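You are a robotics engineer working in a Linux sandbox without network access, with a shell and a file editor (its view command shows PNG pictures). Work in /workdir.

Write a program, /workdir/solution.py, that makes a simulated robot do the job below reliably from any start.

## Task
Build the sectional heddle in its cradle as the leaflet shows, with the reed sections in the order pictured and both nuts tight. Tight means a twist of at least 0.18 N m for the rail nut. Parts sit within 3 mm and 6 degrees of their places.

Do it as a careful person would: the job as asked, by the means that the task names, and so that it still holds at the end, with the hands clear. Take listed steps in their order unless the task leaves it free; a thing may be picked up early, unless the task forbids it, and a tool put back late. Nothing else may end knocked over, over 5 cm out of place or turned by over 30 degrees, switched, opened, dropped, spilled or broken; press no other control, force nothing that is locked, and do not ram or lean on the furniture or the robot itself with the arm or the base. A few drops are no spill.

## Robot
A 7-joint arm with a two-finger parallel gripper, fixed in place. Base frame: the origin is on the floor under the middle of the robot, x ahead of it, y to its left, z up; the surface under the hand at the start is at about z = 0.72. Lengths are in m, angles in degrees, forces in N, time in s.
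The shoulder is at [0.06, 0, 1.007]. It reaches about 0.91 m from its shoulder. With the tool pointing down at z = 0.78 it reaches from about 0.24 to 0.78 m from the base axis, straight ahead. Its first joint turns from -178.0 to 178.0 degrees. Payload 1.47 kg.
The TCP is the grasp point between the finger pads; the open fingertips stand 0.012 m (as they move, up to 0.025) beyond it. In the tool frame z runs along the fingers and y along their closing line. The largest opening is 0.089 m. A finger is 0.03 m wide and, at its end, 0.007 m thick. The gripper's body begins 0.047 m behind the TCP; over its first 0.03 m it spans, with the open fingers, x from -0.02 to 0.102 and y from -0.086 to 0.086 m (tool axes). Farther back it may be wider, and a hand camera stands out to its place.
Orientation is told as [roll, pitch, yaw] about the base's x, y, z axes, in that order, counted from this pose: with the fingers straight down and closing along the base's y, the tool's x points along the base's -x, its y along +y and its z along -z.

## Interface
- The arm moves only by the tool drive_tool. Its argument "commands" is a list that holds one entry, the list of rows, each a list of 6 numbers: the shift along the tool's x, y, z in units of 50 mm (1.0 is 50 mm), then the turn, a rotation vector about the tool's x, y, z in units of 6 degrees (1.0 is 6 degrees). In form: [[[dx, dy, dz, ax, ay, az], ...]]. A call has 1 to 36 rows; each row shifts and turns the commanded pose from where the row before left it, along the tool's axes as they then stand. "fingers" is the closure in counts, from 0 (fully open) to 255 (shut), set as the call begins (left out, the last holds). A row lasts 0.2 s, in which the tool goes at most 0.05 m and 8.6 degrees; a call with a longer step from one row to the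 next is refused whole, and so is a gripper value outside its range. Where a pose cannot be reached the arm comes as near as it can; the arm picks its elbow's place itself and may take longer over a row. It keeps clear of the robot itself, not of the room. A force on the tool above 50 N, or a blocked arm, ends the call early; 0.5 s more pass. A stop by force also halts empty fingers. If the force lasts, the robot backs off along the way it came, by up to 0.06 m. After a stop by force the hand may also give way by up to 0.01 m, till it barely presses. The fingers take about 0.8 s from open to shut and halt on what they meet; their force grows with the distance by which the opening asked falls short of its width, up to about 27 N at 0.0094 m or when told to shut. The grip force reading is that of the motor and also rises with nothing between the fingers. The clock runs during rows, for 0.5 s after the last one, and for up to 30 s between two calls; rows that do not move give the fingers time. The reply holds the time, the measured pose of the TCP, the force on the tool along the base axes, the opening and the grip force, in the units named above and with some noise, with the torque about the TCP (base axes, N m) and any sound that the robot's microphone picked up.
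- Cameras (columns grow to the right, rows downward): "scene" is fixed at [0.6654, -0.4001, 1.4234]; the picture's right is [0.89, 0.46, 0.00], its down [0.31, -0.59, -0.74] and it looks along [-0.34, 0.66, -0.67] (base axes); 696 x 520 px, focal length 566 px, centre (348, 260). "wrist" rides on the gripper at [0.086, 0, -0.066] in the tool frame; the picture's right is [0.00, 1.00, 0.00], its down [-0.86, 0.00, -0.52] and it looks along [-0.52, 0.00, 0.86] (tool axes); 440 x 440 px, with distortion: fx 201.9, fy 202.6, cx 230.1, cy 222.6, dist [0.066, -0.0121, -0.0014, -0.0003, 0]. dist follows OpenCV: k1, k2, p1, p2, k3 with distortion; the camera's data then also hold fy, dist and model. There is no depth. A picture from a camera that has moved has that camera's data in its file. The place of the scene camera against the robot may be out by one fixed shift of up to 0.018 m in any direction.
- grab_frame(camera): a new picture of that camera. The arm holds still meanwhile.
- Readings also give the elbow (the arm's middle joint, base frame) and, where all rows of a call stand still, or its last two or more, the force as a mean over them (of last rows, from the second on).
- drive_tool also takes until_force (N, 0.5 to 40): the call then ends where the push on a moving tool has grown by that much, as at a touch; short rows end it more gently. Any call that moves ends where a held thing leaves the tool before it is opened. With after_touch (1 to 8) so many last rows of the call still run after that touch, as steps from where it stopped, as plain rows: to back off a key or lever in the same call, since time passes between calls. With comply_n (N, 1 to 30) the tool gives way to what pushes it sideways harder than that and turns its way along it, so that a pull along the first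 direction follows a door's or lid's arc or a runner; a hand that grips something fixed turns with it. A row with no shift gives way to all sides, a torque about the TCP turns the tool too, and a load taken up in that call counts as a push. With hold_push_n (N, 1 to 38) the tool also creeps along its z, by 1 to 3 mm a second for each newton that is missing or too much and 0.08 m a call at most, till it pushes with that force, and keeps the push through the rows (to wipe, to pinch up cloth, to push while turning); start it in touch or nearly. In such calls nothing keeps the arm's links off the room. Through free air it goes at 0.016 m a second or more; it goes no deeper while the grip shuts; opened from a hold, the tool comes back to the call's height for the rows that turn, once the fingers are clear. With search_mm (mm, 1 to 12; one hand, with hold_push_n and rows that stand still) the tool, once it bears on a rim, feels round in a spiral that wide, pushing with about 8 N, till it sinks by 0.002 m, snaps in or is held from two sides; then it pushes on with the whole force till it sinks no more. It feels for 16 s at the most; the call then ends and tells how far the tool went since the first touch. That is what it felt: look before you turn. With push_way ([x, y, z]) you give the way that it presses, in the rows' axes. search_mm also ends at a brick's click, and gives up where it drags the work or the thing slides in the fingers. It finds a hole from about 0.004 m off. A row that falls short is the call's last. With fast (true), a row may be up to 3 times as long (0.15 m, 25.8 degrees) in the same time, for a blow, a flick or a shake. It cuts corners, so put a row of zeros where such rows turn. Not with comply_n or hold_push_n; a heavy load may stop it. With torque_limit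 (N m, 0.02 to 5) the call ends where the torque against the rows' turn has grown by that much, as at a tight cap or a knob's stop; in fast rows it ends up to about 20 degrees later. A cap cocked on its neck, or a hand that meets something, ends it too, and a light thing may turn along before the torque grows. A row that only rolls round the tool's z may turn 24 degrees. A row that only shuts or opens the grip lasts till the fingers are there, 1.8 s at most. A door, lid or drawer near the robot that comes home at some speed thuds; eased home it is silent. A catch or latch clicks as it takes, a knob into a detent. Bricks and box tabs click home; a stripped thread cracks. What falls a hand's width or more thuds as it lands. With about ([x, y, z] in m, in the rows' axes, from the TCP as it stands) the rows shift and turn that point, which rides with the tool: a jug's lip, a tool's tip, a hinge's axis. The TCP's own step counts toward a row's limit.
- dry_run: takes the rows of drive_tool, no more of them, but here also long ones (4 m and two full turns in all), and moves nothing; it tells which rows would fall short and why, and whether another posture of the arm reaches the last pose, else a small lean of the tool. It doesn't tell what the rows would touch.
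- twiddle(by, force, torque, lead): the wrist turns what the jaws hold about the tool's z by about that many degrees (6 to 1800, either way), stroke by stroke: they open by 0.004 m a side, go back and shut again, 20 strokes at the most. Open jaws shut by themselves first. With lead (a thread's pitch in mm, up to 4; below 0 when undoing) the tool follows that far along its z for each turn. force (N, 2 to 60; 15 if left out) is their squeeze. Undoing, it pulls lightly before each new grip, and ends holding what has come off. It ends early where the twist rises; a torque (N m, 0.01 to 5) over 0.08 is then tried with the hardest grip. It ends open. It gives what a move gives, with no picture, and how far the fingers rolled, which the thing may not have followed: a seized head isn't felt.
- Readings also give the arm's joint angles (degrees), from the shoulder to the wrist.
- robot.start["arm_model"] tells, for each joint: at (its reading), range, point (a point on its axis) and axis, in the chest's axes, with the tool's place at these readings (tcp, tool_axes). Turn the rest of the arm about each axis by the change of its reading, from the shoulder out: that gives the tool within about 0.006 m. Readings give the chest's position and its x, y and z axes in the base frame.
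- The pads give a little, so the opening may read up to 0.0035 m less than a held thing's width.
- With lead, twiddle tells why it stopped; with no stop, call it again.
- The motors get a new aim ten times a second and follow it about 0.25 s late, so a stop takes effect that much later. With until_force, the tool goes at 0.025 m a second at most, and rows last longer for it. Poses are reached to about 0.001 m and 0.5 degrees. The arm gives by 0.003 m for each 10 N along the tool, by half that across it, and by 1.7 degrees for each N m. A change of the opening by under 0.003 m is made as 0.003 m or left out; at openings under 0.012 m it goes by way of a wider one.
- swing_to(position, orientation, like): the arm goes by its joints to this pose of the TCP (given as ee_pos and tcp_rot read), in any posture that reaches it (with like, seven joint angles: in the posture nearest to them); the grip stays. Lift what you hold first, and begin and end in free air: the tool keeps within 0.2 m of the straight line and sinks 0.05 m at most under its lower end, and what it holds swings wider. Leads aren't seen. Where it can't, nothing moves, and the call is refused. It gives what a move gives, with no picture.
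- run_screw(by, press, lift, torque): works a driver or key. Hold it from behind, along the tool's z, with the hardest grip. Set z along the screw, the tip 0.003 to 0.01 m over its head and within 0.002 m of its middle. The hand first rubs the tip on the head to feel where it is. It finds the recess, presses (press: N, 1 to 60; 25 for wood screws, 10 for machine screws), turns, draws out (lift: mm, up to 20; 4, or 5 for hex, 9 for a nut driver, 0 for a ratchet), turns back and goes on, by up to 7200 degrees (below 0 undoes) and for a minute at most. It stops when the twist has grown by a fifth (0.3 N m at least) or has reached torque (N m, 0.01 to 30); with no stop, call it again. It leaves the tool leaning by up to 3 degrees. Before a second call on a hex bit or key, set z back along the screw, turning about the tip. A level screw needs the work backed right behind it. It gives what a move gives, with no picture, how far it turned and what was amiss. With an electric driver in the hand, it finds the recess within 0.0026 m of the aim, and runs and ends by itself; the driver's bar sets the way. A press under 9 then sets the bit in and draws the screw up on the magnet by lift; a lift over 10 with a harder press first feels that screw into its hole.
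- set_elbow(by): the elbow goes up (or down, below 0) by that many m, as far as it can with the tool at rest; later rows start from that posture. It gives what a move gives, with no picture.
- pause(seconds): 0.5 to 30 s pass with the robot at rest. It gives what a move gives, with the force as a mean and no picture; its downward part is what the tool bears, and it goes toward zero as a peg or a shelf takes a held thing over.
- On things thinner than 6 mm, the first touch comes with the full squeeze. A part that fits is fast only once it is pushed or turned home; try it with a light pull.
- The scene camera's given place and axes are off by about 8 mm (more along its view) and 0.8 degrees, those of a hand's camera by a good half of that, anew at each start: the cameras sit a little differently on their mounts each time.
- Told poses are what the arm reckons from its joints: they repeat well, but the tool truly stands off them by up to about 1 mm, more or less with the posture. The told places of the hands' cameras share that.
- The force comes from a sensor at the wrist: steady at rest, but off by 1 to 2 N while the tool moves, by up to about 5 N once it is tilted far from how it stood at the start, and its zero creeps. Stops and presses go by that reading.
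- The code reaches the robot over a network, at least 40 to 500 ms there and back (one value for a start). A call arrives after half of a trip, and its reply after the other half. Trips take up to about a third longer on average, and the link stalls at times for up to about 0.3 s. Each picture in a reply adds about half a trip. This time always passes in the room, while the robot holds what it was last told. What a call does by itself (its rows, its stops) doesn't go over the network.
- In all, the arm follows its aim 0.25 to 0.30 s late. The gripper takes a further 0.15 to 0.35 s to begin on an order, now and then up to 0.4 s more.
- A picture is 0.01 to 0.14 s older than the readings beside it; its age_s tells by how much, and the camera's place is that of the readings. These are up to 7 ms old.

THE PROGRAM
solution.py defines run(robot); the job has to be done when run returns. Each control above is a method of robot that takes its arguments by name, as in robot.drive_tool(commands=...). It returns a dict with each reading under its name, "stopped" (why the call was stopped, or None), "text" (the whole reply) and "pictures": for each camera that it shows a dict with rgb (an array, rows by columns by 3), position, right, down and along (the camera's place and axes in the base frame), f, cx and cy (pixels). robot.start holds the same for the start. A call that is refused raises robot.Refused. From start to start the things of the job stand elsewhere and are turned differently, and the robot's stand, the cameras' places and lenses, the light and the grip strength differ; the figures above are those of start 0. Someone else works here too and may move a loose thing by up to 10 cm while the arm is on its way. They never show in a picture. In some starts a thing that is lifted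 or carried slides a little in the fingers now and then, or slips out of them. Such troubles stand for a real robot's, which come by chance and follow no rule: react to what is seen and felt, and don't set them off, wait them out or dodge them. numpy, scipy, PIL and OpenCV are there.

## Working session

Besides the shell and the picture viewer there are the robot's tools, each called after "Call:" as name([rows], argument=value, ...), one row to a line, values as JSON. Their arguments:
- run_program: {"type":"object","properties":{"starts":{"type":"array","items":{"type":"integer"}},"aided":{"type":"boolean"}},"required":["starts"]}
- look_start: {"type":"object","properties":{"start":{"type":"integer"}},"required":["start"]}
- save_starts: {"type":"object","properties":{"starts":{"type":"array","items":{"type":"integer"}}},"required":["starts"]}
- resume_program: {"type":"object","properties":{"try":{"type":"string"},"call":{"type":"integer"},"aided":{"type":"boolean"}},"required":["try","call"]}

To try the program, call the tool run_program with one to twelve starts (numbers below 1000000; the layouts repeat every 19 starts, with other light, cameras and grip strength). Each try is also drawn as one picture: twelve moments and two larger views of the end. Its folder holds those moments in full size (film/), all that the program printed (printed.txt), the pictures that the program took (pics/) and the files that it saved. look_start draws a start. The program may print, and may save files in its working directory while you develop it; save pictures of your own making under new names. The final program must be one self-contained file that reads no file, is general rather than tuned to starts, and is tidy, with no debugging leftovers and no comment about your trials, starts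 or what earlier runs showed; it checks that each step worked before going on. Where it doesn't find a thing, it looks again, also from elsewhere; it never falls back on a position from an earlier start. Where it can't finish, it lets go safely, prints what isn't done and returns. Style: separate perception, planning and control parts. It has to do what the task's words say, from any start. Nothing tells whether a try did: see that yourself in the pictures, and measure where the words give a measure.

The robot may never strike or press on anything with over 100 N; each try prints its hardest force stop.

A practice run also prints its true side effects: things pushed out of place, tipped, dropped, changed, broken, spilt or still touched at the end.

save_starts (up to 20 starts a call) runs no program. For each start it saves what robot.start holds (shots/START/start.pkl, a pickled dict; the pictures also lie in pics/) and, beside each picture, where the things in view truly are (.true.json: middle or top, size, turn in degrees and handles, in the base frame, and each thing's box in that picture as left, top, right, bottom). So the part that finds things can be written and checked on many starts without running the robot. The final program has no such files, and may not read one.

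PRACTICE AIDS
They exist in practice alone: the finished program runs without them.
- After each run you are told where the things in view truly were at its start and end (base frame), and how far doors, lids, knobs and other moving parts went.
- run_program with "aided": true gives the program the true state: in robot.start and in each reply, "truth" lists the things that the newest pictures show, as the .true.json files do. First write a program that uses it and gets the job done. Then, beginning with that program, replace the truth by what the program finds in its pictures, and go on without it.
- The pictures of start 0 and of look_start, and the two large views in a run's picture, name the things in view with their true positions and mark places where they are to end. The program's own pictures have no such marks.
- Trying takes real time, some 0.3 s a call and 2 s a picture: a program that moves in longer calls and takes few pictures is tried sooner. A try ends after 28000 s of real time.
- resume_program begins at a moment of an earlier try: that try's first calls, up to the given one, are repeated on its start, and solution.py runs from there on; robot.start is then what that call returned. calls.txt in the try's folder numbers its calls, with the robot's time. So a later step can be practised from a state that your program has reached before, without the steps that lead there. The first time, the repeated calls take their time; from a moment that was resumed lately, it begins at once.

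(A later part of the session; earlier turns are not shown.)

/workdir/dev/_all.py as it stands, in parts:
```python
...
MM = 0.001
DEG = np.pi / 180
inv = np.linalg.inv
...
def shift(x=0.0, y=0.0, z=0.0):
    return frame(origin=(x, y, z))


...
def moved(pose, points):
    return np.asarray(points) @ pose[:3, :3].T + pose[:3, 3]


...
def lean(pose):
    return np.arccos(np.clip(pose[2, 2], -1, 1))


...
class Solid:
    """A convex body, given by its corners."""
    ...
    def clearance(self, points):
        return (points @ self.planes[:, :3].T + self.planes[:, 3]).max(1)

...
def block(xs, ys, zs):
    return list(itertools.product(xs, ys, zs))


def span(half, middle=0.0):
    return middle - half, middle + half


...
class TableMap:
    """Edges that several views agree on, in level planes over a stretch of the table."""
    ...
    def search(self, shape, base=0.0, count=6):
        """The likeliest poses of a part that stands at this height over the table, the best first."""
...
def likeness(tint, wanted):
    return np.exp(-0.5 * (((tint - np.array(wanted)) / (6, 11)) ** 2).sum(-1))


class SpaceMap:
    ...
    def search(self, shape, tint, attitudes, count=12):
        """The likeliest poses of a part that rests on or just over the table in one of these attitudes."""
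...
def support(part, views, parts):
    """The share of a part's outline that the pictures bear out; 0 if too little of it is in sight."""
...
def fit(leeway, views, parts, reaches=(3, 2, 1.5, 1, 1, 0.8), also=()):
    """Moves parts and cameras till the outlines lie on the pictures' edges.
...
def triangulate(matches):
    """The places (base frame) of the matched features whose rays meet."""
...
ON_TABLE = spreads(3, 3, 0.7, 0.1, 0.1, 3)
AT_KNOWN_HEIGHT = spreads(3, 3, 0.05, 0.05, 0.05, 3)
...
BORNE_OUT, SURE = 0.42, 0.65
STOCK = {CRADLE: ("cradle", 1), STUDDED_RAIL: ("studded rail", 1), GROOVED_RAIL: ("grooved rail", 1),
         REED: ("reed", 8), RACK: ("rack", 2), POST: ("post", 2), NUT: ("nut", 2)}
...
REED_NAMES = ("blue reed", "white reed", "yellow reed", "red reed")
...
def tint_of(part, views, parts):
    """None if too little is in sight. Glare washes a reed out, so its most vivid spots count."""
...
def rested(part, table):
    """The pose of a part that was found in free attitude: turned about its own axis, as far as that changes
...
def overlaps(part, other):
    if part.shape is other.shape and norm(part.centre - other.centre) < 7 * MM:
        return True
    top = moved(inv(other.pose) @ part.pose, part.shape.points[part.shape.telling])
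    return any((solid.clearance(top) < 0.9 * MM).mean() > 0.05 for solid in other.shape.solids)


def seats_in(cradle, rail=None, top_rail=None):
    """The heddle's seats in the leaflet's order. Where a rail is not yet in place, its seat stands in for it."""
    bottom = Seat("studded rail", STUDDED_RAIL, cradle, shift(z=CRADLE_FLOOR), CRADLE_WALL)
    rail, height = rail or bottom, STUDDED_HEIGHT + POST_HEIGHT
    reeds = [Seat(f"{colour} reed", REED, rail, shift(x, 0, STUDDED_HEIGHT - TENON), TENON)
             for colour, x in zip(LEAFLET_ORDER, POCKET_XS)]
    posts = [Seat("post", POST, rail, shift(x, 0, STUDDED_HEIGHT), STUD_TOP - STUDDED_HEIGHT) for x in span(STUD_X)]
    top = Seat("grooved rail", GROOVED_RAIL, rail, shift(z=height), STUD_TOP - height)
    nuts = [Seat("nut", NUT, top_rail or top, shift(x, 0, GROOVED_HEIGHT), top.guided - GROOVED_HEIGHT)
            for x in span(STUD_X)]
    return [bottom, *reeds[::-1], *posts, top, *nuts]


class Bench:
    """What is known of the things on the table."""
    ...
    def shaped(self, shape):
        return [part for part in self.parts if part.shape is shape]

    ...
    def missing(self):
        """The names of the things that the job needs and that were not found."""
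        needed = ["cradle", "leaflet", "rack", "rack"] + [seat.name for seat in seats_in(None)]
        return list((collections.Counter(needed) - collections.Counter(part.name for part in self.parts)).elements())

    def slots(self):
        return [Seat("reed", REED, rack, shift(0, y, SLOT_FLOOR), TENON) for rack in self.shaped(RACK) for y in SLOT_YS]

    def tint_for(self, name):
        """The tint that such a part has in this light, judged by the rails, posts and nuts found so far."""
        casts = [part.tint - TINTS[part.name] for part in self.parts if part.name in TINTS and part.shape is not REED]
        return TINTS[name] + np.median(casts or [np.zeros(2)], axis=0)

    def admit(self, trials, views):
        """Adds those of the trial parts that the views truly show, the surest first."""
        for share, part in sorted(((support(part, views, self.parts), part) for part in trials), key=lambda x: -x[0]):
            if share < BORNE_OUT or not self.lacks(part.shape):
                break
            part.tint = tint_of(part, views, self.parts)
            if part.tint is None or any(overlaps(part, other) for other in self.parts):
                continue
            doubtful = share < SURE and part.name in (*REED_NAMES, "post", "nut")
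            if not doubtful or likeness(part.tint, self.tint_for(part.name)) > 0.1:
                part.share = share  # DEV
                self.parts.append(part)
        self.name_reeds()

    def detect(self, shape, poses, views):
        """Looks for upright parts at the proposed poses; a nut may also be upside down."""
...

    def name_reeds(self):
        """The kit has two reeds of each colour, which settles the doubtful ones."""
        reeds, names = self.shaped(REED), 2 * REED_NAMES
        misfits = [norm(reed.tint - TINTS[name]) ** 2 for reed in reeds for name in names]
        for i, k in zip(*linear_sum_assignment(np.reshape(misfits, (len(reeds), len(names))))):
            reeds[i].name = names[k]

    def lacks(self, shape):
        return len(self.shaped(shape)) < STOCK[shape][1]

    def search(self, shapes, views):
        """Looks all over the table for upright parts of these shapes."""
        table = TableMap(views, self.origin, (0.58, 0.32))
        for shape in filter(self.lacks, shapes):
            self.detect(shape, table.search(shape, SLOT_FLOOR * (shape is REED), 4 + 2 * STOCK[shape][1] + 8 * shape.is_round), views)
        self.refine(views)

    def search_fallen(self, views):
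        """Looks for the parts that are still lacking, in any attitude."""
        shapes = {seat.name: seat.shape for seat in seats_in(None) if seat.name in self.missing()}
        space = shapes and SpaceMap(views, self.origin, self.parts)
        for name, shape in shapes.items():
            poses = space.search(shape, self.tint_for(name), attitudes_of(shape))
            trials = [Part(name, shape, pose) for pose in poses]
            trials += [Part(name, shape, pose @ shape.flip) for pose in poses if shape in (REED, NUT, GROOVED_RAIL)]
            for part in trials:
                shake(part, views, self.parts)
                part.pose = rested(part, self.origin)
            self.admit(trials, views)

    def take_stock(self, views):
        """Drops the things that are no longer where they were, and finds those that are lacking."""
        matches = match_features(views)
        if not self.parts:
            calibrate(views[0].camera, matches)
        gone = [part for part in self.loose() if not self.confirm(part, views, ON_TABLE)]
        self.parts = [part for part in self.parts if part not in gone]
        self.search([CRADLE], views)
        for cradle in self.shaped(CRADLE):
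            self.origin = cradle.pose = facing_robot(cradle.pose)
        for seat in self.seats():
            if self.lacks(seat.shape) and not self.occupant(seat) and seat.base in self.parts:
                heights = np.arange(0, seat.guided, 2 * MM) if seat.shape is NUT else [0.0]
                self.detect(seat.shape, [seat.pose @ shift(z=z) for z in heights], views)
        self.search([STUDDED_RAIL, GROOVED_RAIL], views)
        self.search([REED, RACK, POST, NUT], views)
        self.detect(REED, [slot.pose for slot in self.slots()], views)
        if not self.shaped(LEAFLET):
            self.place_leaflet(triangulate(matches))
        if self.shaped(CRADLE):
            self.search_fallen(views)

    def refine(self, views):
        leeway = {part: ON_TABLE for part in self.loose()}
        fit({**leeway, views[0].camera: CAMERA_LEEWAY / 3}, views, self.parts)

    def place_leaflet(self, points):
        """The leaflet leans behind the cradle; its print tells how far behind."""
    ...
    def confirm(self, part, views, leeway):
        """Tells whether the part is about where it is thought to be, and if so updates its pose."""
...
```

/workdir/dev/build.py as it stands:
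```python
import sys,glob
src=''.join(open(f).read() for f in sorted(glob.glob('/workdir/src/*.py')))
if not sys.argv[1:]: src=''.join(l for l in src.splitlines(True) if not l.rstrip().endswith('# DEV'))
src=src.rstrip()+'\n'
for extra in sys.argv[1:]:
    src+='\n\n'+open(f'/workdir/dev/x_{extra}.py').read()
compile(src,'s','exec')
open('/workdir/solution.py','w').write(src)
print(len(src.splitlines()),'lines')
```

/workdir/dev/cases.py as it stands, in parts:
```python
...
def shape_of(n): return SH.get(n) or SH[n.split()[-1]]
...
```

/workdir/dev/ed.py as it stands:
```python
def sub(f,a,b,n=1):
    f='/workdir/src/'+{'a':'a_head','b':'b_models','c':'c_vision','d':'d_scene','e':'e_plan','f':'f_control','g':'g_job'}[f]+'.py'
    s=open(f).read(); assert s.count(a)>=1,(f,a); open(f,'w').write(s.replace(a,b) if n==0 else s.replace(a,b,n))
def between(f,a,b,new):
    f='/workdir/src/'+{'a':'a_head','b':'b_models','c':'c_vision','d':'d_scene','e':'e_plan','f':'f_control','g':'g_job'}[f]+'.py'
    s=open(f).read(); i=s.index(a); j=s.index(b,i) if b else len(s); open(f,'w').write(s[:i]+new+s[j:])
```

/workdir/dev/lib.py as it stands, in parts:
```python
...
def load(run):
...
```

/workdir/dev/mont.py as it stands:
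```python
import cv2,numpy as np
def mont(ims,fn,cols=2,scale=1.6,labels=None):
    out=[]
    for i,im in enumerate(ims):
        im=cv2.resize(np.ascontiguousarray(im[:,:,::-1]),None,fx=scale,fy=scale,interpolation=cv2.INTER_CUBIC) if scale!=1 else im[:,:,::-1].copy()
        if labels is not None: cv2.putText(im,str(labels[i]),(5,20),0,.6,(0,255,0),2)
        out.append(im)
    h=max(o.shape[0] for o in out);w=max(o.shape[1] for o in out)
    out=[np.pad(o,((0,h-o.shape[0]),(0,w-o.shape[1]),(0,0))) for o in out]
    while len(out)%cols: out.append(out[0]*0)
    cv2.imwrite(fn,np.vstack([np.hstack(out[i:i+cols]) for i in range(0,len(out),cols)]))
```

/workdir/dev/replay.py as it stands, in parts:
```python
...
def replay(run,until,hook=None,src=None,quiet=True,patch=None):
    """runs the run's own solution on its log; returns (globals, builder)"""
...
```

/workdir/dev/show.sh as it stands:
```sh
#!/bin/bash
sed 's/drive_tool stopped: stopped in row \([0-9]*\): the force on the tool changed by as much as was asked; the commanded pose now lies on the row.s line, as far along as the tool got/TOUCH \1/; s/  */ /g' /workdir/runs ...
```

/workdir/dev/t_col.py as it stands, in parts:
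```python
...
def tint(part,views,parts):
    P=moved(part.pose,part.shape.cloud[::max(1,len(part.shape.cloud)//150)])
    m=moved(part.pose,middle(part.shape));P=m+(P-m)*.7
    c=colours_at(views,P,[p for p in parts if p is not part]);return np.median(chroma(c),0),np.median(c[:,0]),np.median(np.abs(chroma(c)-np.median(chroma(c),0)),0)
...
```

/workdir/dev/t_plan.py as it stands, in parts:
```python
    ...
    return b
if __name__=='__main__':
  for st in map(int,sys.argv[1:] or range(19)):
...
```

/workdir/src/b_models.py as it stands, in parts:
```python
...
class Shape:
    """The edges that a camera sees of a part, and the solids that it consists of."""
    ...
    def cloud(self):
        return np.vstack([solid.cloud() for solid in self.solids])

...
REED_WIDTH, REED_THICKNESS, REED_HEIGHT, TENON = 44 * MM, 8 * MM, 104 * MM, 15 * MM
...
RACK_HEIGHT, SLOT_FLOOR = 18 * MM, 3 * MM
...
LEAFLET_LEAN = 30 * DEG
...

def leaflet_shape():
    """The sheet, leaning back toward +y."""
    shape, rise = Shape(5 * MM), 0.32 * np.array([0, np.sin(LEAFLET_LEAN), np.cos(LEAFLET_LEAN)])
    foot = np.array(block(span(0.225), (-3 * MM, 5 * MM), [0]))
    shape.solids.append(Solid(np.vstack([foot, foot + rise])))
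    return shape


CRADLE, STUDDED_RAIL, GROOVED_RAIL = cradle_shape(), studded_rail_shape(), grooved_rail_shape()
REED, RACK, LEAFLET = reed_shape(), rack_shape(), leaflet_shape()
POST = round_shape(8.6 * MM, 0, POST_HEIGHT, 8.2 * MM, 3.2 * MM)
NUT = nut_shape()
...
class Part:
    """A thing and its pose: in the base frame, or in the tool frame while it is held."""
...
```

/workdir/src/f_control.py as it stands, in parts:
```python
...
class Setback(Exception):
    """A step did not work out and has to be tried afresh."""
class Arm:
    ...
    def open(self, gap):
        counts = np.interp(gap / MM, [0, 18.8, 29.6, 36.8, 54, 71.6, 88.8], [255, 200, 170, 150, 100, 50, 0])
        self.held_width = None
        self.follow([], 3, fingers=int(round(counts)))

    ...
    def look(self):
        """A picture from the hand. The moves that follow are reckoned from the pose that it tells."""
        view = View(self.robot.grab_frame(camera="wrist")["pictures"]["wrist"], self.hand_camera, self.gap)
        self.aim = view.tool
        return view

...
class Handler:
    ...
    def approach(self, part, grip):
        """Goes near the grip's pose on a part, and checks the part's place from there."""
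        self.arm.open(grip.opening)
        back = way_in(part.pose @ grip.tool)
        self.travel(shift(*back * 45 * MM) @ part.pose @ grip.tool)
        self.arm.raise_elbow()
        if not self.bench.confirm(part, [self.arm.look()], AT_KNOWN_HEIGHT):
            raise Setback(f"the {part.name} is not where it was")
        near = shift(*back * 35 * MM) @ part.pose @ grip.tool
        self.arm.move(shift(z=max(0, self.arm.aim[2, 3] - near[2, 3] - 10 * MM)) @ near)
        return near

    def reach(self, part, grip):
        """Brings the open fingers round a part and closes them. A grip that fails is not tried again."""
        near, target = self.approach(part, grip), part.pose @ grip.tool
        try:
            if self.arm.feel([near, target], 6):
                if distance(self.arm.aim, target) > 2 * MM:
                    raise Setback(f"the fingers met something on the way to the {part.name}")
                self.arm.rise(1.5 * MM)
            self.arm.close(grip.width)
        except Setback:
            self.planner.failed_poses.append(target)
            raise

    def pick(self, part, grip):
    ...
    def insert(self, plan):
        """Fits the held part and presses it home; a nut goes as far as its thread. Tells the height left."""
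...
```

```bash
cd /workdir && dev/show.sh 019_start5 | grep -v 'elbow' | cut -c1-420 | head -60
```

```text
leaflet 0.14328787040058338 71 74
survey 29 [ 5.14 4.86 5.28 -0.44 -0.12 0.14]
[('cradle', 0, 0, 0, 0.68), ('studded rail', 0, 1, 8, 0.82), ('grooved rail', -23, -109, 0, 0.97), ('red reed', 265, 14, 2, 0.78, 73, 53), ('blue reed', -265, 15, 3, 0.73, 7, -47), ('white reed', -265, 90, 3, 0.7, 5, 20), ('yellow reed', -265, -135, 2, 0.64, 12, 77), ('red reed', -265, -60, 2, 0.48, 82, 57), ('rack', 265, -22, 0, 0.86), ('rack', -265, -22, -1, 0.84), ('post', -370, 30, 1, 0.97), ('post', 370, 29, 1, 
yellow reed 334.8 29
fallen [ 73.3 -41.76 10.57 80.8 -60.9 -81.74]
 grip grooved rail 171 180 0 [62. -0. 29.42] to [ -30.06 -145. -0.12 -0.04 -0.01 -0.01]
 confirm grooved rail 0.95 [-0.07 0.23 -0.02 -0. -0.01 0. ]
 closed 0.026 [ 0.46 0.11 0.01 0.04 0.09 -0.19]
 hold [0. 0. 0.] [-0.08 0.87 0.9 ] [ 0.03 0.24 -0.01 -0.21 0.13 -0.11]
 hold [0. 0. 0.] [-0.07 0.82 0.86] [-0.04 0.15 -0.01 -0.26 0.16 -0.09]
 hold [0. 0. 0.] [-0.07 0.84 0.85] [-0.05 0.18 -0.01 -0.22 0.16 -0.09]
 [41] TOUCH 7 F=[0.2, -0.4, -0.5]
 shows grooved rail 0.95 [ 0.78 -0.03 -0.15 -0.1 0.02 0.28]
yellow reed 390.8 46
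fallen [ 73.3 -41.76 10.57 80.8 -60.9 -81.74]
drag [-15.31 -36.96 -0. ]
 confirm yellow reed 0.76 [ 0.54 0.16 0.29 0.05 -0.17 -0. ]
 [50] TOUCH 15 F=[-0.2, -0.4, 0.7]
Setback: the yellow reed had to be dragged clear.
53
 confirm cradle 0.84 [-0.09 -0.09 0.15 -0.04 -0. -0.02]
 confirm grooved rail 0.97 [ 0.91 0.01 -0.27 0.15 0.1 0.28]
 confirm red reed 0.83 [-0.12 0.02 0.53 0.06 0.02 0.13]
 confirm blue reed 0.77 [-0.01 -0.05 -0.28 0. -0.01 -0.07]
 confirm white reed 0.75 [-0.06 -0.2 -0.17 -0. -0.01 0.26]
 confirm yellow reed 0.7 [-0.03 -0.06 -0.06 0.07 0.02 0.21]
 confirm red reed 0.69 [-0.19 -0.18 -0.2 0.04 -0. -0.15]
 confirm rack 0.91 [ 0.07 -0.22 0.02 0.03 -0.03 -0.03]
 confirm rack 0.85 [ 0.18 -0.23 0.19 0.06 -0.03 0.02]
 confirm post 0.97 [ 0.01 -0.03 -0.52 0.03 -0.01 0. ]
 confirm post 0.95 [ 0.18 -0.27 -0.09 -0. -0.02 0.03]
 confirm nut 1.0 [ 0.12 -0.36 -0.19 0. -0. 0. ]
 confirm nut 0.91 [-0.04 -0.05 -0.02 -0. -0. 0. ]
survey 80 [ 5. 4.69 5.35 -0.45 -0.08 0.13]
[('cradle', 0, 0, 0, 0.68), ('studded rail', 1, 1, 9, 0.82), ('grooved rail', -31, -145, -1, 0.97), ('red reed', 265, 15, 3, 0.78, 73, 53), ('blue reed', -265, 15, 2, 0.73, 7, -47), ('white reed', -265, 90, 3, 0.7, 5, 20), ('yellow reed', -265, -135, 2, 0.64, 12, 77), ('red reed', -265, -60, 2, 0.48, 82, 57), ('rack', 265, -22, 0, 0.86), ('rack', -265, -22, 0, 0.84), ('post', -370, 30, 0, 0.97), ('post', 370, 30, 1, 
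yellow reed 463.0 80
 grip yellow reed 180 180 0 [ 0. 0. 107.16] to [23.58 0.55 19.54 0.29 -0. -0.03]
 confirm yellow reed 0.87 [ 0.08 0.19 -0. -0.01 0. 0.22]
 closed 0.0079 [ 0.36 -0.24 0.08 0.16 -0.25 0.24]
 hold [0. 0. 0.] [-0.08 0.54 0.83] [0.01 0.31 0. 0.36 0.02 0.04]
 hold [-0.75 0. 0. ] [-0.08 0.68 0.87] [-0.05 -0.11 -0. 0.12 0.05 0.02]
 hold [-0.75 0. 0. ] [-0.07 0.67 0.88] [-0.06 0.46 0. 0.48 0.05 0.06]
 confirm studded rail 1.0 [-0.25 -0.13 0. 0. -0. 0.07]
 miss [ 0.55 -0.02 -1.4 0.15 0.07 -0.03]
 hold [-0.75 0. 0. ] [-0.07 0.53 0.76] [-0.15 -0.09 -0.01 0.13 0.04 0. ]
 confirm studded rail 0.99 [ 0.19 0.18 0. 0. 0. -0.02]
 hold [-0.75 0. 0. ] [-0.06 0.59 0.81] [-0.11 -0.09 -0.01 0.15 0.04 0. ]
 confirm studded rail 0.96 [-0.02 -0.17 -0. 0. -0. -0.02]
 miss [ 0.25 0.24 -0.25 -0.17 0.05 -0.05]
 hold [-0.75 0. 0. ] [-0.07 0.47 0.82] [-0.02 -0.25 -0. 0.02 0.02 -0. ]
 left [ 0.45 -0.32 6.37 -0.22 0.02 -0.04] [0.4, 0.1, -0.4] [0.03, 0.0, 0.02]
 [99] TOUCH 3 F=[0.4, -0.4, 0.1]
 hold [-0.75 0. 0. ] [-0.08 0.53 0.81] [ 0.01 -0.19 -0. 0.03 0.03 0.04]
 left [ 0.59 -0.01 -0.94 -0.28 -0.03 -0.01] [0.4, -0.4, 0.1] [0.0, 0.0, 0.01]
 shows yellow reed 0.81 [-0.57 -0.23 -0.11 0.04 -0.01 -0.08]
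The heddle is built and tight.
```

```bash
cd /workdir && grep '^\[(' runs/019_start5/out.txt | tail -1 | cut -c400-; cat > dev/t_case.py <<'E'
"""t_case RUN first last : pickle views + bench before the survey"""
from replay import *
def case(run,first,last):
    import lib
    from cases import shape_of
    G,b=replay(run,first)
    arm,L,V=lib.load(run);arm.hand_camera.error=b.arm.hand_camera.error
    views=[V[i] for i in V if first<=i<=last and V[i].camera.on_hand]
    B=lib.Bench(b.bench.origin)
    for p in b.bench.parts:
        if not p.held: q=lib.Part(p.name,shape_of(p.name),p.pose);q.tint=p.tint;B.parts.append(q)
    pickle.dump((views,[(p.name,p.pose,p.tint) for p in B.parts],B.origin),open(f'/workdir/dev/C_{run}_{first}.pkl','wb'))
    print(run,len(views),B.missing())
if __name__=='__main__': case(sys.argv[1],int(sys.argv[2]),int(sys.argv[3]))
E
cd dev; python3 t_case.py 019_start5 54 80 & python3 t_case.py 015_start25 170 196; wait; grep '^\[(' ../runs/015_start25/out.txt | sed -n 2,3p | cut -c1-900
```

```text
('post', 370, 30, 1, 0.88), ('nut', 388, -64, 0, 0.97), ('nut', 120, -79, 0, 0.9), ('leaflet', 0, 143, 0, 0.0), ('blue reed', 115, 0, 19, 0.64, 4, -42), ('white reed', 71, 1, 19, 0.72, 6, 22), ('yellow reed', -159, 169, 2, 0.51, 16, 39)]
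015_start25 12 ['white reed']
019_start5 12 ['yellow reed']
[('cradle', 0, 0, 0, 0.86), ('studded rail', 0, 0, 8, 0.94), ('grooved rail', -32, -85, 0, 0.94), ('yellow reed', 23, 1, 19, 0.72, 16, 72), ('red reed', 265, 15, 3, 0.7, 73, 60), ('blue reed', 115, 0, 19, 0.69, 0, -41), ('red reed', -265, -60, 2, 0.67, 86, 65), ('yellow reed', -23, 0, 19, 0.61, 19, 77), ('blue reed', -266, 15, 3, 0.59, 4, -42), ('white reed', 69, 0, 19, 0.58, 18, 32), ('rack', -265, -22, 0, 0.89), ('rack', 265, -22, -1, 0.88), ('post', -370, 30, 1, 0.93), ('post', 370, 30, 1, 0.82), ('nut', 347, -134, -1, 0.89), ('nut', -327, -64, 0, 0.82), ('leaflet', 0, 144, 1, 0.0), ('white reed', -160, 168, 4, 0.48, 20, 46)]
[('cradle', 0, 0, 0, 0.86), ('studded rail', 0, 0, 8, 0.94), ('grooved rail', -32, -85, -1, 0.94), ('yellow reed', 23, 1, 19, 0.72, 16, 72), ('red reed', 265, 15, 2, 0.7, 73, 60), ('blue reed', 115, 0, 19, 0.69, 0, -41), ('red reed', -264, -60, 3, 0.67, 86, 65), ('yellow reed', -23, 0, 19, 0.61, 19, 77), ('blue reed', -266, 15, 3, 0.59, 4, -42), ('white reed', 69, 0, 19, 0.58, 18, 32), ('rack', -265, -22, 0, 0.89), ('rack', 265, -22, -1, 0.88), ('post', -370, 30, 2, 0.93), ('post', 370, 30, -1, 0.82), ('nut', 347, -134, -2, 0.89), ('nut', -327, -64, 1, 0.82), ('leaflet', 0, 144, 1, 0.0), ('white reed', 21, 10, 3, 0.45, 24, 63)]
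```

```bash
cd /workdir && cat > /tmp/e6.py <<'E'
import sys;sys.path.insert(0,'/workdir/dev')
from ed import *
between('b','def leaflet_shape','CRADLE, STUDDED_RAIL, GROOVED_RAIL =','''def leaflet_shape():
    """The sheet, leaning back toward +y, and the space behind it."""
    shape, xs, top = Shape(5 * MM), span(0.225), 0.28
    shape.solids.append(Solid(block(xs, [-3 * MM], [0]) + block(xs, [top * np.tan(LEAFLET_LEAN) - 3 * MM], (0, top))))
    return shape


''')
sub('d','''def seats_in(''','''def pierces(part, other):
    """Whether a part reaches into another by more than errors explain; a reed's tenon may be in a slot."""
    points = part.shape.cloud[part.shape.cloud[:, 2] >= TENON * (part.shape is REED)]
    points = moved(inv(other.pose) @ part.pose, points)
    return (np.min([solid.clearance(points) for solid in other.shape.solids], axis=0) < -2.5 * MM).mean() > 0.06


def seats_in(''')
between('d','    def admit(','    def name_reeds','''    def admit(self, trials, views, least=BORNE_OUT):
        """Adds those of the trial parts that the views truly show, the surest first."""
        for share, part in sorted(((support(part, views, self.parts), part) for part in trials), key=lambda x: -x[0]):
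            if share < least or not self.lacks(part.shape):
                break
            part.tint = tint_of(part, views, self.parts)
            if part.tint is None or any(overlaps(part, other) for other in self.parts):
                continue
            doubtful = share < SURE and part.name in (*REED_NAMES, "post", "nut")
            if not doubtful or likeness(part.tint, self.tint_for(part.name)) > 0.1:
                part.share = share  # DEV
                self.parts.append(part)
        self.name_reeds()

    def possible(self, trials):
        return [part for part in trials if not any(pierces(part, other) for other in self.parts)]

    def upright_trials(self, shape, poses, views):
        """Parts fitted to the views from the proposed poses; a nut may also be upside down."""
        trials = [Part(STOCK[shape][0], shape, pose) for pose in poses]
        trials += [Part("nut", NUT, pose @ NUT.flip) for pose in poses if shape is NUT]
        trials = [part for part in trials if not any(overlaps(part, other) for other in self.parts)]
        for part in trials:
            fit({part: ON_TABLE}, views, self.parts, reaches=(2.5, 1.5, 1))
        return trials

''')
between('d','    def search(self, shapes','    def search_fallen','''    def search(self, shapes, views):
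        """Looks all over the table for upright parts of these shapes. Small ones must show clearly."""
        table = TableMap(views, self.origin, (0.58, 0.32))
        for shape in filter(self.lacks, shapes):
            poses = table.search(shape, SLOT_FLOOR * (shape is REED), 4 + 2 * STOCK[shape][1] + 8 * shape.is_round)
            least = SURE if shape in (REED, POST, NUT) else BORNE_OUT
            self.admit(self.possible(self.upright_trials(shape, poses, views)), views, least)
        self.refine(views)

''')
sub('d','''                part.pose = rested(part, self.origin)
            self.admit(trials, views)''','''                part.pose = rested(part, self.origin)
            self.admit(self.possible(trials), views)''')
between('d','''                self.detect(seat.shape, [seat.pose''','''        if self.shaped(CRADLE):
            self.search_fallen''','''                self.admit(self.upright_trials(seat.shape, [seat.pose @ shift(z=z) for z in heights], views), views)
        self.search([STUDDED_RAIL, GROOVED_RAIL], views)
        if not self.shaped(LEAFLET):
            self.place_leaflet(triangulate(matches))
        self.search([REED, RACK, POST, NUT], views)
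        self.admit(self.upright_trials(REED, [slot.pose for slot in self.slots()], views), views)
''')
sub('f','''        if not self.bench.confirm(part, [self.arm.look()], AT_KNOWN_HEIGHT):
            raise Setback(f"the {part.name} is not where it was")''','''        if not self.bench.confirm(part, [self.arm.look()], AT_KNOWN_HEIGHT):
            self.bench.parts.remove(part)
            raise Setback(f"the {part.name} is not where it was")''')
sub('f','''            self.planner.failed_poses.append(target)
''','''            self.planner.failed_poses.append(target)
            self.bench.parts.remove(part)
''')
E
python3 /tmp/e6.py; cd dev; cat > t_stock.py <<'E'
from cases import *
from lib import *
def bench_case(f):
    views,P,o=pickle.load(open(f,'rb'));b=Bench(o)
    for n,p,t in P: q=Part(n,shape_of(n),p);q.tint=t;b.parts.append(q)
    return views,b
if __name__=='__main__':
  import io,contextlib
  for f in sys.argv[1:]:
    views,b=bench_case(f);old=list(b.parts);t=time.time()
    with contextlib.redirect_stdout(io.StringIO()): b.take_stock(views)
    print(f,'%.0fs'%(time.time()-t),b.missing(),[(p.name,(moved(inv(b.origin),p.centre)/MM).round(),round(lean(p.pose)/DEG),round(float(p.share),2),p.tint.round()) for p in b.parts if p not in old and p.tint is not None])
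E
python3 t_stock.py C_019_start5_54.pkl & python3 t_stock.py C_015_start25_170.pkl; wait
```

```text
C_015_start25_170.pkl 48s [] [('white reed', array([-232.,   42.,   21.]), 82, 0.83, array([-0.,  0.]))]
C_019_start5_54.pkl 51s [] [('yellow reed', array([  9., -71.,   4.]), 90, 0.8, array([11., 74.]))]
```

```bash
cd /workdir && python3 dev/build.py one rec res
```

```text
2202 lines
```

Call:
resume_program(try="013_start5", call=156)

```text
start 5: the program ran to its end; ended at 571 s after 128 calls; force stops 0; side effects: none; picture: runs/020_start5/film.png
truly, at the start (base frame, m): studded rail middle [0.421, 0.52, 0.789], turned -45.0 degrees; blue reed section middle [0.169, 0.644, 0.775], turned -45.0 degrees; white reed section middle [0.597, 0.322, 0.775], turned -45.0 degrees; yellow reed section middle [0.063, 0.537, 0.775], turned -45.0 degrees; yellow reed section middle [0.491, 0.216, 0.775], turned -45.0 degrees; white reed section middle [0.222, 0.697, 0.775], turned -45.0 degrees; blue reed section middle [0.438, 0.163, 0.775], turned -45.0 degrees; end post middle [0.106, 0.728, 0.759], turned -45.0 degrees; end post middle [0.629, 0.205, 0.759], turned -45.0 degrees; grooved rail middle [0.253, 0.385, 0.731], turned 126.0 degrees; rail nut middle [0.319, 0.562, 0.726], turned 128.0 degrees; rail nut middle [0.575, 0.126, 0.726], turned -6.0 degrees; heddle cradle middle [0.346, 0.446, 0.73], turned -45.0 degrees; red reed section middle [0.116, 0.59, 0.775], turned -45.0 degrees; red reed section middle [0.544, 0.269, 0.775], turned -45.0 degrees
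truly, at the end (base frame, m): studded rail middle [0.347, 0.446, 0.797], turned -45.0 degrees; blue reed section middle [0.169, 0.644, 0.775], turned -45.0 degrees; white reed section middle [0.396, 0.397, 0.791], turned -45.0 degrees; yellow reed section middle [0.063, 0.537, 0.775], turned -45.0 degrees; yellow reed section middle [0.363, 0.43, 0.791], turned -45.0 degrees; white reed section middle [0.222, 0.697, 0.775], turned -45.0 degrees; blue reed section middle [0.429, 0.364, 0.791], turned -45.0 degrees; end post middle [0.106, 0.728, 0.759], turned -45.0 degrees; end post middle [0.629, 0.205, 0.759], turned -45.0 degrees; grooved rail middle [0.223, 0.365, 0.731], turned 135.0 degrees; rail nut middle [0.375, 0.305, 0.726], turned 127.0 degrees; rail nut middle [0.575, 0.126, 0.726], turned -6.0 degrees; heddle cradle middle [0.346, 0.446, 0.73], turned -45.0 degrees; sectional heddle leaflet middle [0.519, 0.618, 0.853], turned -45.0 degrees; red reed section middle [0.544, 0.269, 0.775], turned -45.0 degrees; red reed section middle [0.116, 0.59, 0.775], turned -45.0 degrees
Setback: the yellow reed had to be dragged clear. | The heddle is built and tight.
cpu 134.144312614 calls 127
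```

```bash
cd /workdir && dev/show.sh $(ls runs | tail -1) | grep -v 'elbow' | awk '/^survey/{n++} n>=2' | cut -c1-200 | head -70
```

```text
survey 80 [ 5.1 4.91 5.27 -0.43 -0.1 0.09]
[('cradle', 0, 0, 0, 0.7), ('studded rail', 1, 1, 8, 0.8), ('grooved rail', -30, -144, 0, 0.97), ('leaflet', 0, 143, 0, 0.0), ('red reed', 265, 15, 2, 0.79, 71, 52), ('blue reed', -265, 15, 3, 0.72, 6
yellow reed 462.7 80
fallen [ 60.34 -71.8 4. 69.31 -69.24 -69.24]
 grip yellow reed 0 -90 36 [-0. 25.83 95.04] to [264.99 -59.8 2.39 0.22 0.12 -0.01]
 confirm yellow reed 0.86 [-0.32 0.01 -0.04 -0.01 0.03 -0. ]
 closed 0.0444 [-0.06 0.37 -0.53 -0.22 0.43 0.35]
 hold [0. 0. 0.] [-0.07 0.62 0.8 ] [-0.95 -0.07 0.11 -0.06 0.46 -0.55]
 hold [0. 0. 0.] [-0.07 0.59 0.83] [-0.98 -0.08 0.14 -0.09 0.5 -0.62]
 hold [0. 0. 0.] [-0.09 0.58 0.82] [-0.97 -0.06 0.1 -0.03 0.5 -0.6 ]
 confirm rack 0.86 [ 0.07 0.04 -0.01 0.01 -0. -0.25]
 hold [0.75 0. 0. ] [-0.09 0.57 0.8 ] [-0.9 -0.14 0.19 0.03 0.45 -0.54]
 confirm rack 0.85 [ 0.31 0.01 -0. 0. 0. -0.03]
 miss [-0.98 -0.2 -0.54 -0.52 0.07 0.08]
 hold [0.75 0. 0. ] [-0.08 0.6 0.81] [-0.9 -0.14 0.19 0.03 0.45 -0.54]
 confirm rack 0.93 [-0.28 0. -0. 0. 0. 0.01]
 miss [ 0.47 -0.13 0.66 -0.52 0.06 0.08]
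 hold [0.75 0. 0. ] [-0.09 0.55 0.81] [-0.92 -0.09 0.13 0.01 0.46 -0.56]
 left [ 0.38 -0.06 7.98 -0.52 0.06 0.05] [0.7, -0.6, 0.0] [0.01, 0.07, 0.1]
 [98] TOUCH 3 F=[0.9, -0.3, 0.3]
 hold [1.5 0. 0. ] [-0.08 0.52 0.79] [-0.85 -0.07 0.12 -0.1 0.45 -0.56]
 left [ 0.37 0.61 0.68 -0.52 -0.07 0.07] [0.9, -0.3, 0.3] [0.01, 0.03, 0.05]
 shows yellow reed 0.77 [ 0.52 0.49 0.44 0.5 -0.07 0.02]
yellow reed 528.5 103
 grip yellow reed 180 180 0 [ 0. 0. 107.16] to [23.53 0.54 19.29 0.2 0.02 -0.04]
 confirm yellow reed 0.93 [ 0.21 0.59 -0. -0.01 -0. 0.69]
 closed 0.0079 [ 0.08 -0.18 0.33 -0.09 0.32 0.09]
 hold [-0.75 -0.75 0. ] [-0.06 0.65 0.85] [ 0.25 0.16 -0. -0.04 0.08 -0.01]
 hold [-0.75 0. 0. ] [-0.07 0.72 0.89] [-0.03 0.06 -0. -0.08 -0.08 0.03]
 hold [-0.75 0. 0. ] [-0.07 0.67 0.83] [ 0. 0.06 -0. -0.11 -0.07 0.02]
 confirm studded rail 0.99 [-0.16 0.07 0. -0. -0. 0.06]
 miss [ 0.04 0.89 -0.89 0.1 -0.33 -0.15]
 hold [-0.75 0. 0. ] [-0.05 0.53 0.74] [ 0.14 -0.14 0. -0.22 -0.02 -0. ]
 confirm studded rail 0.98 [ 0.39 0.02 0. -0. 0. -0.01]
 hold [-0.75 0. 0. ] [-0.07 0.62 0.81] [ 0.16 0.09 0. -0.07 -0. 0.01]
 confirm studded rail 0.97 [-0.38 -0.22 0. 0. 0. 0.05]
 miss [-0.08 -0.41 -0.4 -0.27 -0.05 -0.18]
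 hold [-0.75 0. 0. ] [-0.07 0.46 0.75] [ 0.01 0.19 -0. -0.02 -0.02 -0. ]
 left [ 0.38 -0.23 6.81 -0.29 -0.05 -0.17] [0.0, 0.1, -0.8] [0.0, -0.05, 0.01]
 [122] TOUCH 3 F=[0.0, -0.7, -0.3]
 hold [-0.75 0. 0. ] [-0.07 0.6 0.82] [-0.01 0.15 -0. -0.01 -0.04 0.05]
 left [ 0.27 -0.05 -0.24 -0.32 -0.06 -0.13] [0.0, -0.7, -0.3] [0.05, -0.03, 0.01]
 shows yellow reed 0.81 [ 0.57 0.13 -0.12 0.11 0.01 -0.12]
The heddle is built and tight.
```

Call:
resume_program(try="015_start20", call=306)

```text
start 20: the program ran to its end; ended at 1066 s after 169 calls; force stops 0; side effects: none; picture: runs/021_start20/film.png
truly, at the start (base frame, m): studded rail middle [0.429, 0.56, 0.789], turned -39.0 degrees; blue reed section middle [0.205, 0.679, 0.775], turned -45.0 degrees; white reed section middle [0.633, 0.357, 0.775], turned -45.0 degrees; yellow reed section middle [0.099, 0.573, 0.775], turned -45.0 degrees; yellow reed section middle [0.527, 0.251, 0.775], turned -45.0 degrees; white reed section middle [0.258, 0.732, 0.775], turned -45.0 degrees; blue reed section middle [0.474, 0.198, 0.775], turned -45.0 degrees; end post middle [0.141, 0.764, 0.759], turned -45.0 degrees; end post middle [0.665, 0.241, 0.759], turned -45.0 degrees; grooved rail middle [0.324, 0.368, 0.731], turned 118.0 degrees; rail nut middle [0.055, 0.694, 0.726], turned -110.0 degrees; rail nut middle [0.589, 0.099, 0.726], turned -149.0 degrees; red reed section middle [0.152, 0.626, 0.775], turned -45.0 degrees; heddle cradle middle [0.382, 0.481, 0.73], turned -45.0 degrees; sectional heddle leaflet middle [0.554, 0.653, 0.853], turned -45.0 degrees
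truly, at the end (base frame, m): studded rail middle [0.382, 0.48, 0.797], turned -45.0 degrees; blue reed section middle [0.301, 0.562, 0.791], turned -45.0 degrees; white reed section middle [0.431, 0.432, 0.791], turned -45.0 degrees; yellow reed section middle [0.366, 0.497, 0.791], turned -45.0 degrees; yellow reed section middle [0.398, 0.464, 0.791], turned -45.0 degrees; white reed section middle [0.333, 0.529, 0.791], turned -45.0 degrees; blue reed section middle [0.463, 0.399, 0.791], turned -45.0 degrees; end post middle [0.273, 0.589, 0.793], turned -15.0 degrees; end post middle [0.491, 0.372, 0.793], turned -45.0 degrees; grooved rail middle [0.382, 0.482, 0.843], turned 135.0 degrees; rail nut middle [0.098, 0.639, 0.726], turned 51.0 degrees; rail nut middle [0.589, 0.099, 0.726], turned -149.0 degrees; red reed section middle [0.152, 0.626, 0.775], turned -45.0 degrees; heddle cradle middle [0.382, 0.481, 0.73], turned -45.0 degrees; sectional heddle leaflet middle [0.554, 0.653, 0.853], turned -45.0 degrees
Setback: not found: studded rail, blue reed, blue reed, white reed, white reed, yellow ree | Setback: not found: studded rail, blue reed, blue reed, white reed, white reed, yellow ree | Setback: not found: studded rail, blue reed, blue reed, white reed, white reed, yellow ree | Setback: not found: studded rail, blue reed, blue reed, white reed, white reed, yellow ree | Setback: not found: studded rail, blue reed, blue reed, white reed, white reed, yellow ree | Setback: not found: studded rail, blue reed, blue reed, white reed, white reed, yellow ree | Not done: studded rail, blue reed, white reed, yellow reed, yellow reed, white reed, blue 
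cpu 709.274808967 calls 168
```

```bash
cd /workdir && dev/show.sh $(ls runs | tail -1) | grep -v 'elbow' | cut -c1-170 | head -90
```

```text
leaflet 0.14439246611775974 124 152
survey 29 [-2.5 0.99 7.01 -0.09 -0.31 0.37]
[('cradle', 0, 0, 0, 0.54), ('leaflet', 0, 144, 0, 0.0), ('rack', 265, -22, 0, 0.86), ('rack', -265, -22, -2, 0.82), ('nut', 416, -123, 1, 0.93), ('red reed', 264, 15, 3,
Setback: not found: studded rail, blue reed, blue reed, white reed, white reed, yellow reed, yellow reed, post, post, grooved rail.
29
 confirm cradle 0.55 [ 0.04 -0.03 0.56 -0.02 0.1 -0. ]
 confirm rack 0.83 [ 0.17 -0.07 0.18 0.06 -0.11 -0.03]
 confirm rack 0.86 [ 0.05 -0.09 0.06 0.04 0.01 -0.03]
 confirm nut 0.92 [-0.04 0.01 -0.21 -0. 0. 0. ]
 confirm red reed 0.72 [ 0.21 -0.13 -0.12 -0.03 0.03 -0.1 ]
 confirm red reed 0.67 [-0.37 -0.37 -0.36 -0.05 -0.02 -0.55]
 confirm nut 0.41 [ 0.22 -0.9 0.11 -0.09 -0. 0.05]
survey 55 [-2.91 0.79 7.06 -0.13 -0.23 0.43]
[('cradle', 0, 0, 0, 0.54), ('leaflet', 0, 144, -1, 0.0), ('rack', 265, -22, 1, 0.86), ('rack', -265, -22, -3, 0.82), ('nut', 417, -123, 1, 0.93), ('red reed', 265, 15, 3
Setback: not found: studded rail, blue reed, blue reed, white reed, white reed, yellow reed, yellow reed, post, post, grooved rail.
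55
 confirm cradle 0.54 [-0.02 0.11 -0.11 0. -0.1 -0.03]
 confirm rack 0.82 [-0.25 0.14 0.14 0.01 0.05 0.03]
 confirm rack 0.85 [-0.13 -0.04 -0.14 0.03 -0.07 -0.03]
 confirm nut 0.89 [-0.08 0.21 0.22 -0. -0. 0. ]
 confirm red reed 0.69 [-0.11 0.15 -0.11 0.03 -0.01 0.14]
 confirm red reed 0.65 [ 0.44 0.19 0.63 0.02 -0.03 0.37]
 confirm nut 0.61 [ 0.5 -0.04 0.07 0. 0. 0.01]
survey 83 [-2.51 0.92 7.06 -0.11 -0.3 0.38]
[('cradle', 0, 0, 0, 0.54), ('leaflet', 0, 144, -1, 0.0), ('rack', 265, -22, 0, 0.86), ('rack', -265, -22, -3, 0.82), ('nut', 417, -123, 1, 0.93), ('red reed', 265, 15, 3
Setback: not found: studded rail, blue reed, blue reed, white reed, white reed, yellow reed, yellow reed, post, post, grooved rail.
83
 confirm cradle 0.59 [-0.04 -0.07 -0.74 0.01 -0.15 0.03]
 confirm rack 0.87 [ 0.09 -0.04 -0.06 -0.03 -0.06 -0.03]
 confirm rack 0.82 [-0.1 0.06 0.17 0.02 -0.01 -0.03]
 confirm nut 0.95 [-0.13 -0.06 0.02 0. 0. -0. ]
 confirm red reed 0.75 [ 0. -0.09 -0.47 0.07 -0.01 -0.09]
 confirm red reed 0.69 [-0.38 -0.09 -0.71 -0.03 -0. 0.01]
 confirm nut 0.64 [-0.77 -0.41 0.09 0. 0. 0. ]
survey 110 [-2.77 0.6 7.52 -0.14 -0.25 0.4 ]
[('cradle', 0, 0, 0, 0.54), ('leaflet', 0, 144, 1, 0.0), ('rack', 265, -22, 0, 0.86), ('rack', -265, -22, 0, 0.82), ('nut', 416, -123, 0, 0.93), ('red reed', 265, 15, 2, 
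Setback: not found: studded rail, blue reed, blue reed, white reed, white reed, yellow reed, yellow reed, post, post, grooved rail.
110
 confirm cradle 0.54 [ 0.07 0.05 0.24 0.01 0.05 -0.08]
 confirm rack 0.81 [-0.12 -0.04 0.07 -0.04 0.05 0.04]
 confirm rack 0.85 [ 0.18 -0.01 0.21 0.05 0.02 0.04]
 confirm nut 0.93 [-0.01 -0.14 -0.04 0. -0. -0. ]
 confirm red reed 0.64 [-0.06 -0.1 0.92 0. 0. -0.01]
 confirm red reed 0.6 [ 0. -0.02 0.2 -0.03 -0.01 -0.22]
 confirm nut 0.7 [0.48 0.16 0.13 0. 0. 0. ]
survey 138 [-2.53 0.62 7.35 -0.14 -0.29 0.41]
[('cradle', 0, 0, 0, 0.54), ('leaflet', 0, 144, 1, 0.0), ('rack', 265, -22, 0, 0.86), ('rack', -265, -22, 0, 0.82), ('nut', 417, -123, 0, 0.93), ('red reed', 265, 15, 3, 
Setback: not found: studded rail, blue reed, blue reed, white reed, white reed, yellow reed, yellow reed, post, post, grooved rail.
138
 confirm cradle 0.58 [-0.06 0. -0.46 0. 0.01 0. ]
 confirm rack 0.85 [-0.02 -0.07 0.09 -0. 0.03 0.02]
 confirm rack 0.83 [ 0.03 -0.01 -0.07 -0.05 -0.04 0.02]
 confirm nut 0.91 [ 0.23 0.09 -0.09 -0. 0. 0. ]
 confirm red reed 0.76 [-0.33 0.16 -0.48 0. -0.01 -0.08]
 confirm red reed 0.66 [ 0.09 0.12 0.24 0.09 -0.01 0.52]
 confirm nut 0.75 [0.16 0.15 0.01 0. 0. 0. ]
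survey 166 [-2.42 1.03 6.91 -0.11 -0.33 0.41]
[('cradle', 0, 0, 0, 0.54), ('leaflet', 0, 144, 1, 0.0), ('rack', 265, -22, 1, 0.86), ('rack', -265, -22, 1, 0.82), ('nut', 417, -123, 0, 0.93), ('red reed', 265, 15, 3, 
Setback: not found: studded rail, blue reed, blue reed, white reed, white reed, yellow reed, yellow reed, post, post, grooved rail.
166
Not done: studded rail, blue reed, white reed, yellow reed, yellow reed, white reed, blue reed, post, post, grooved rail, nut, nut
```

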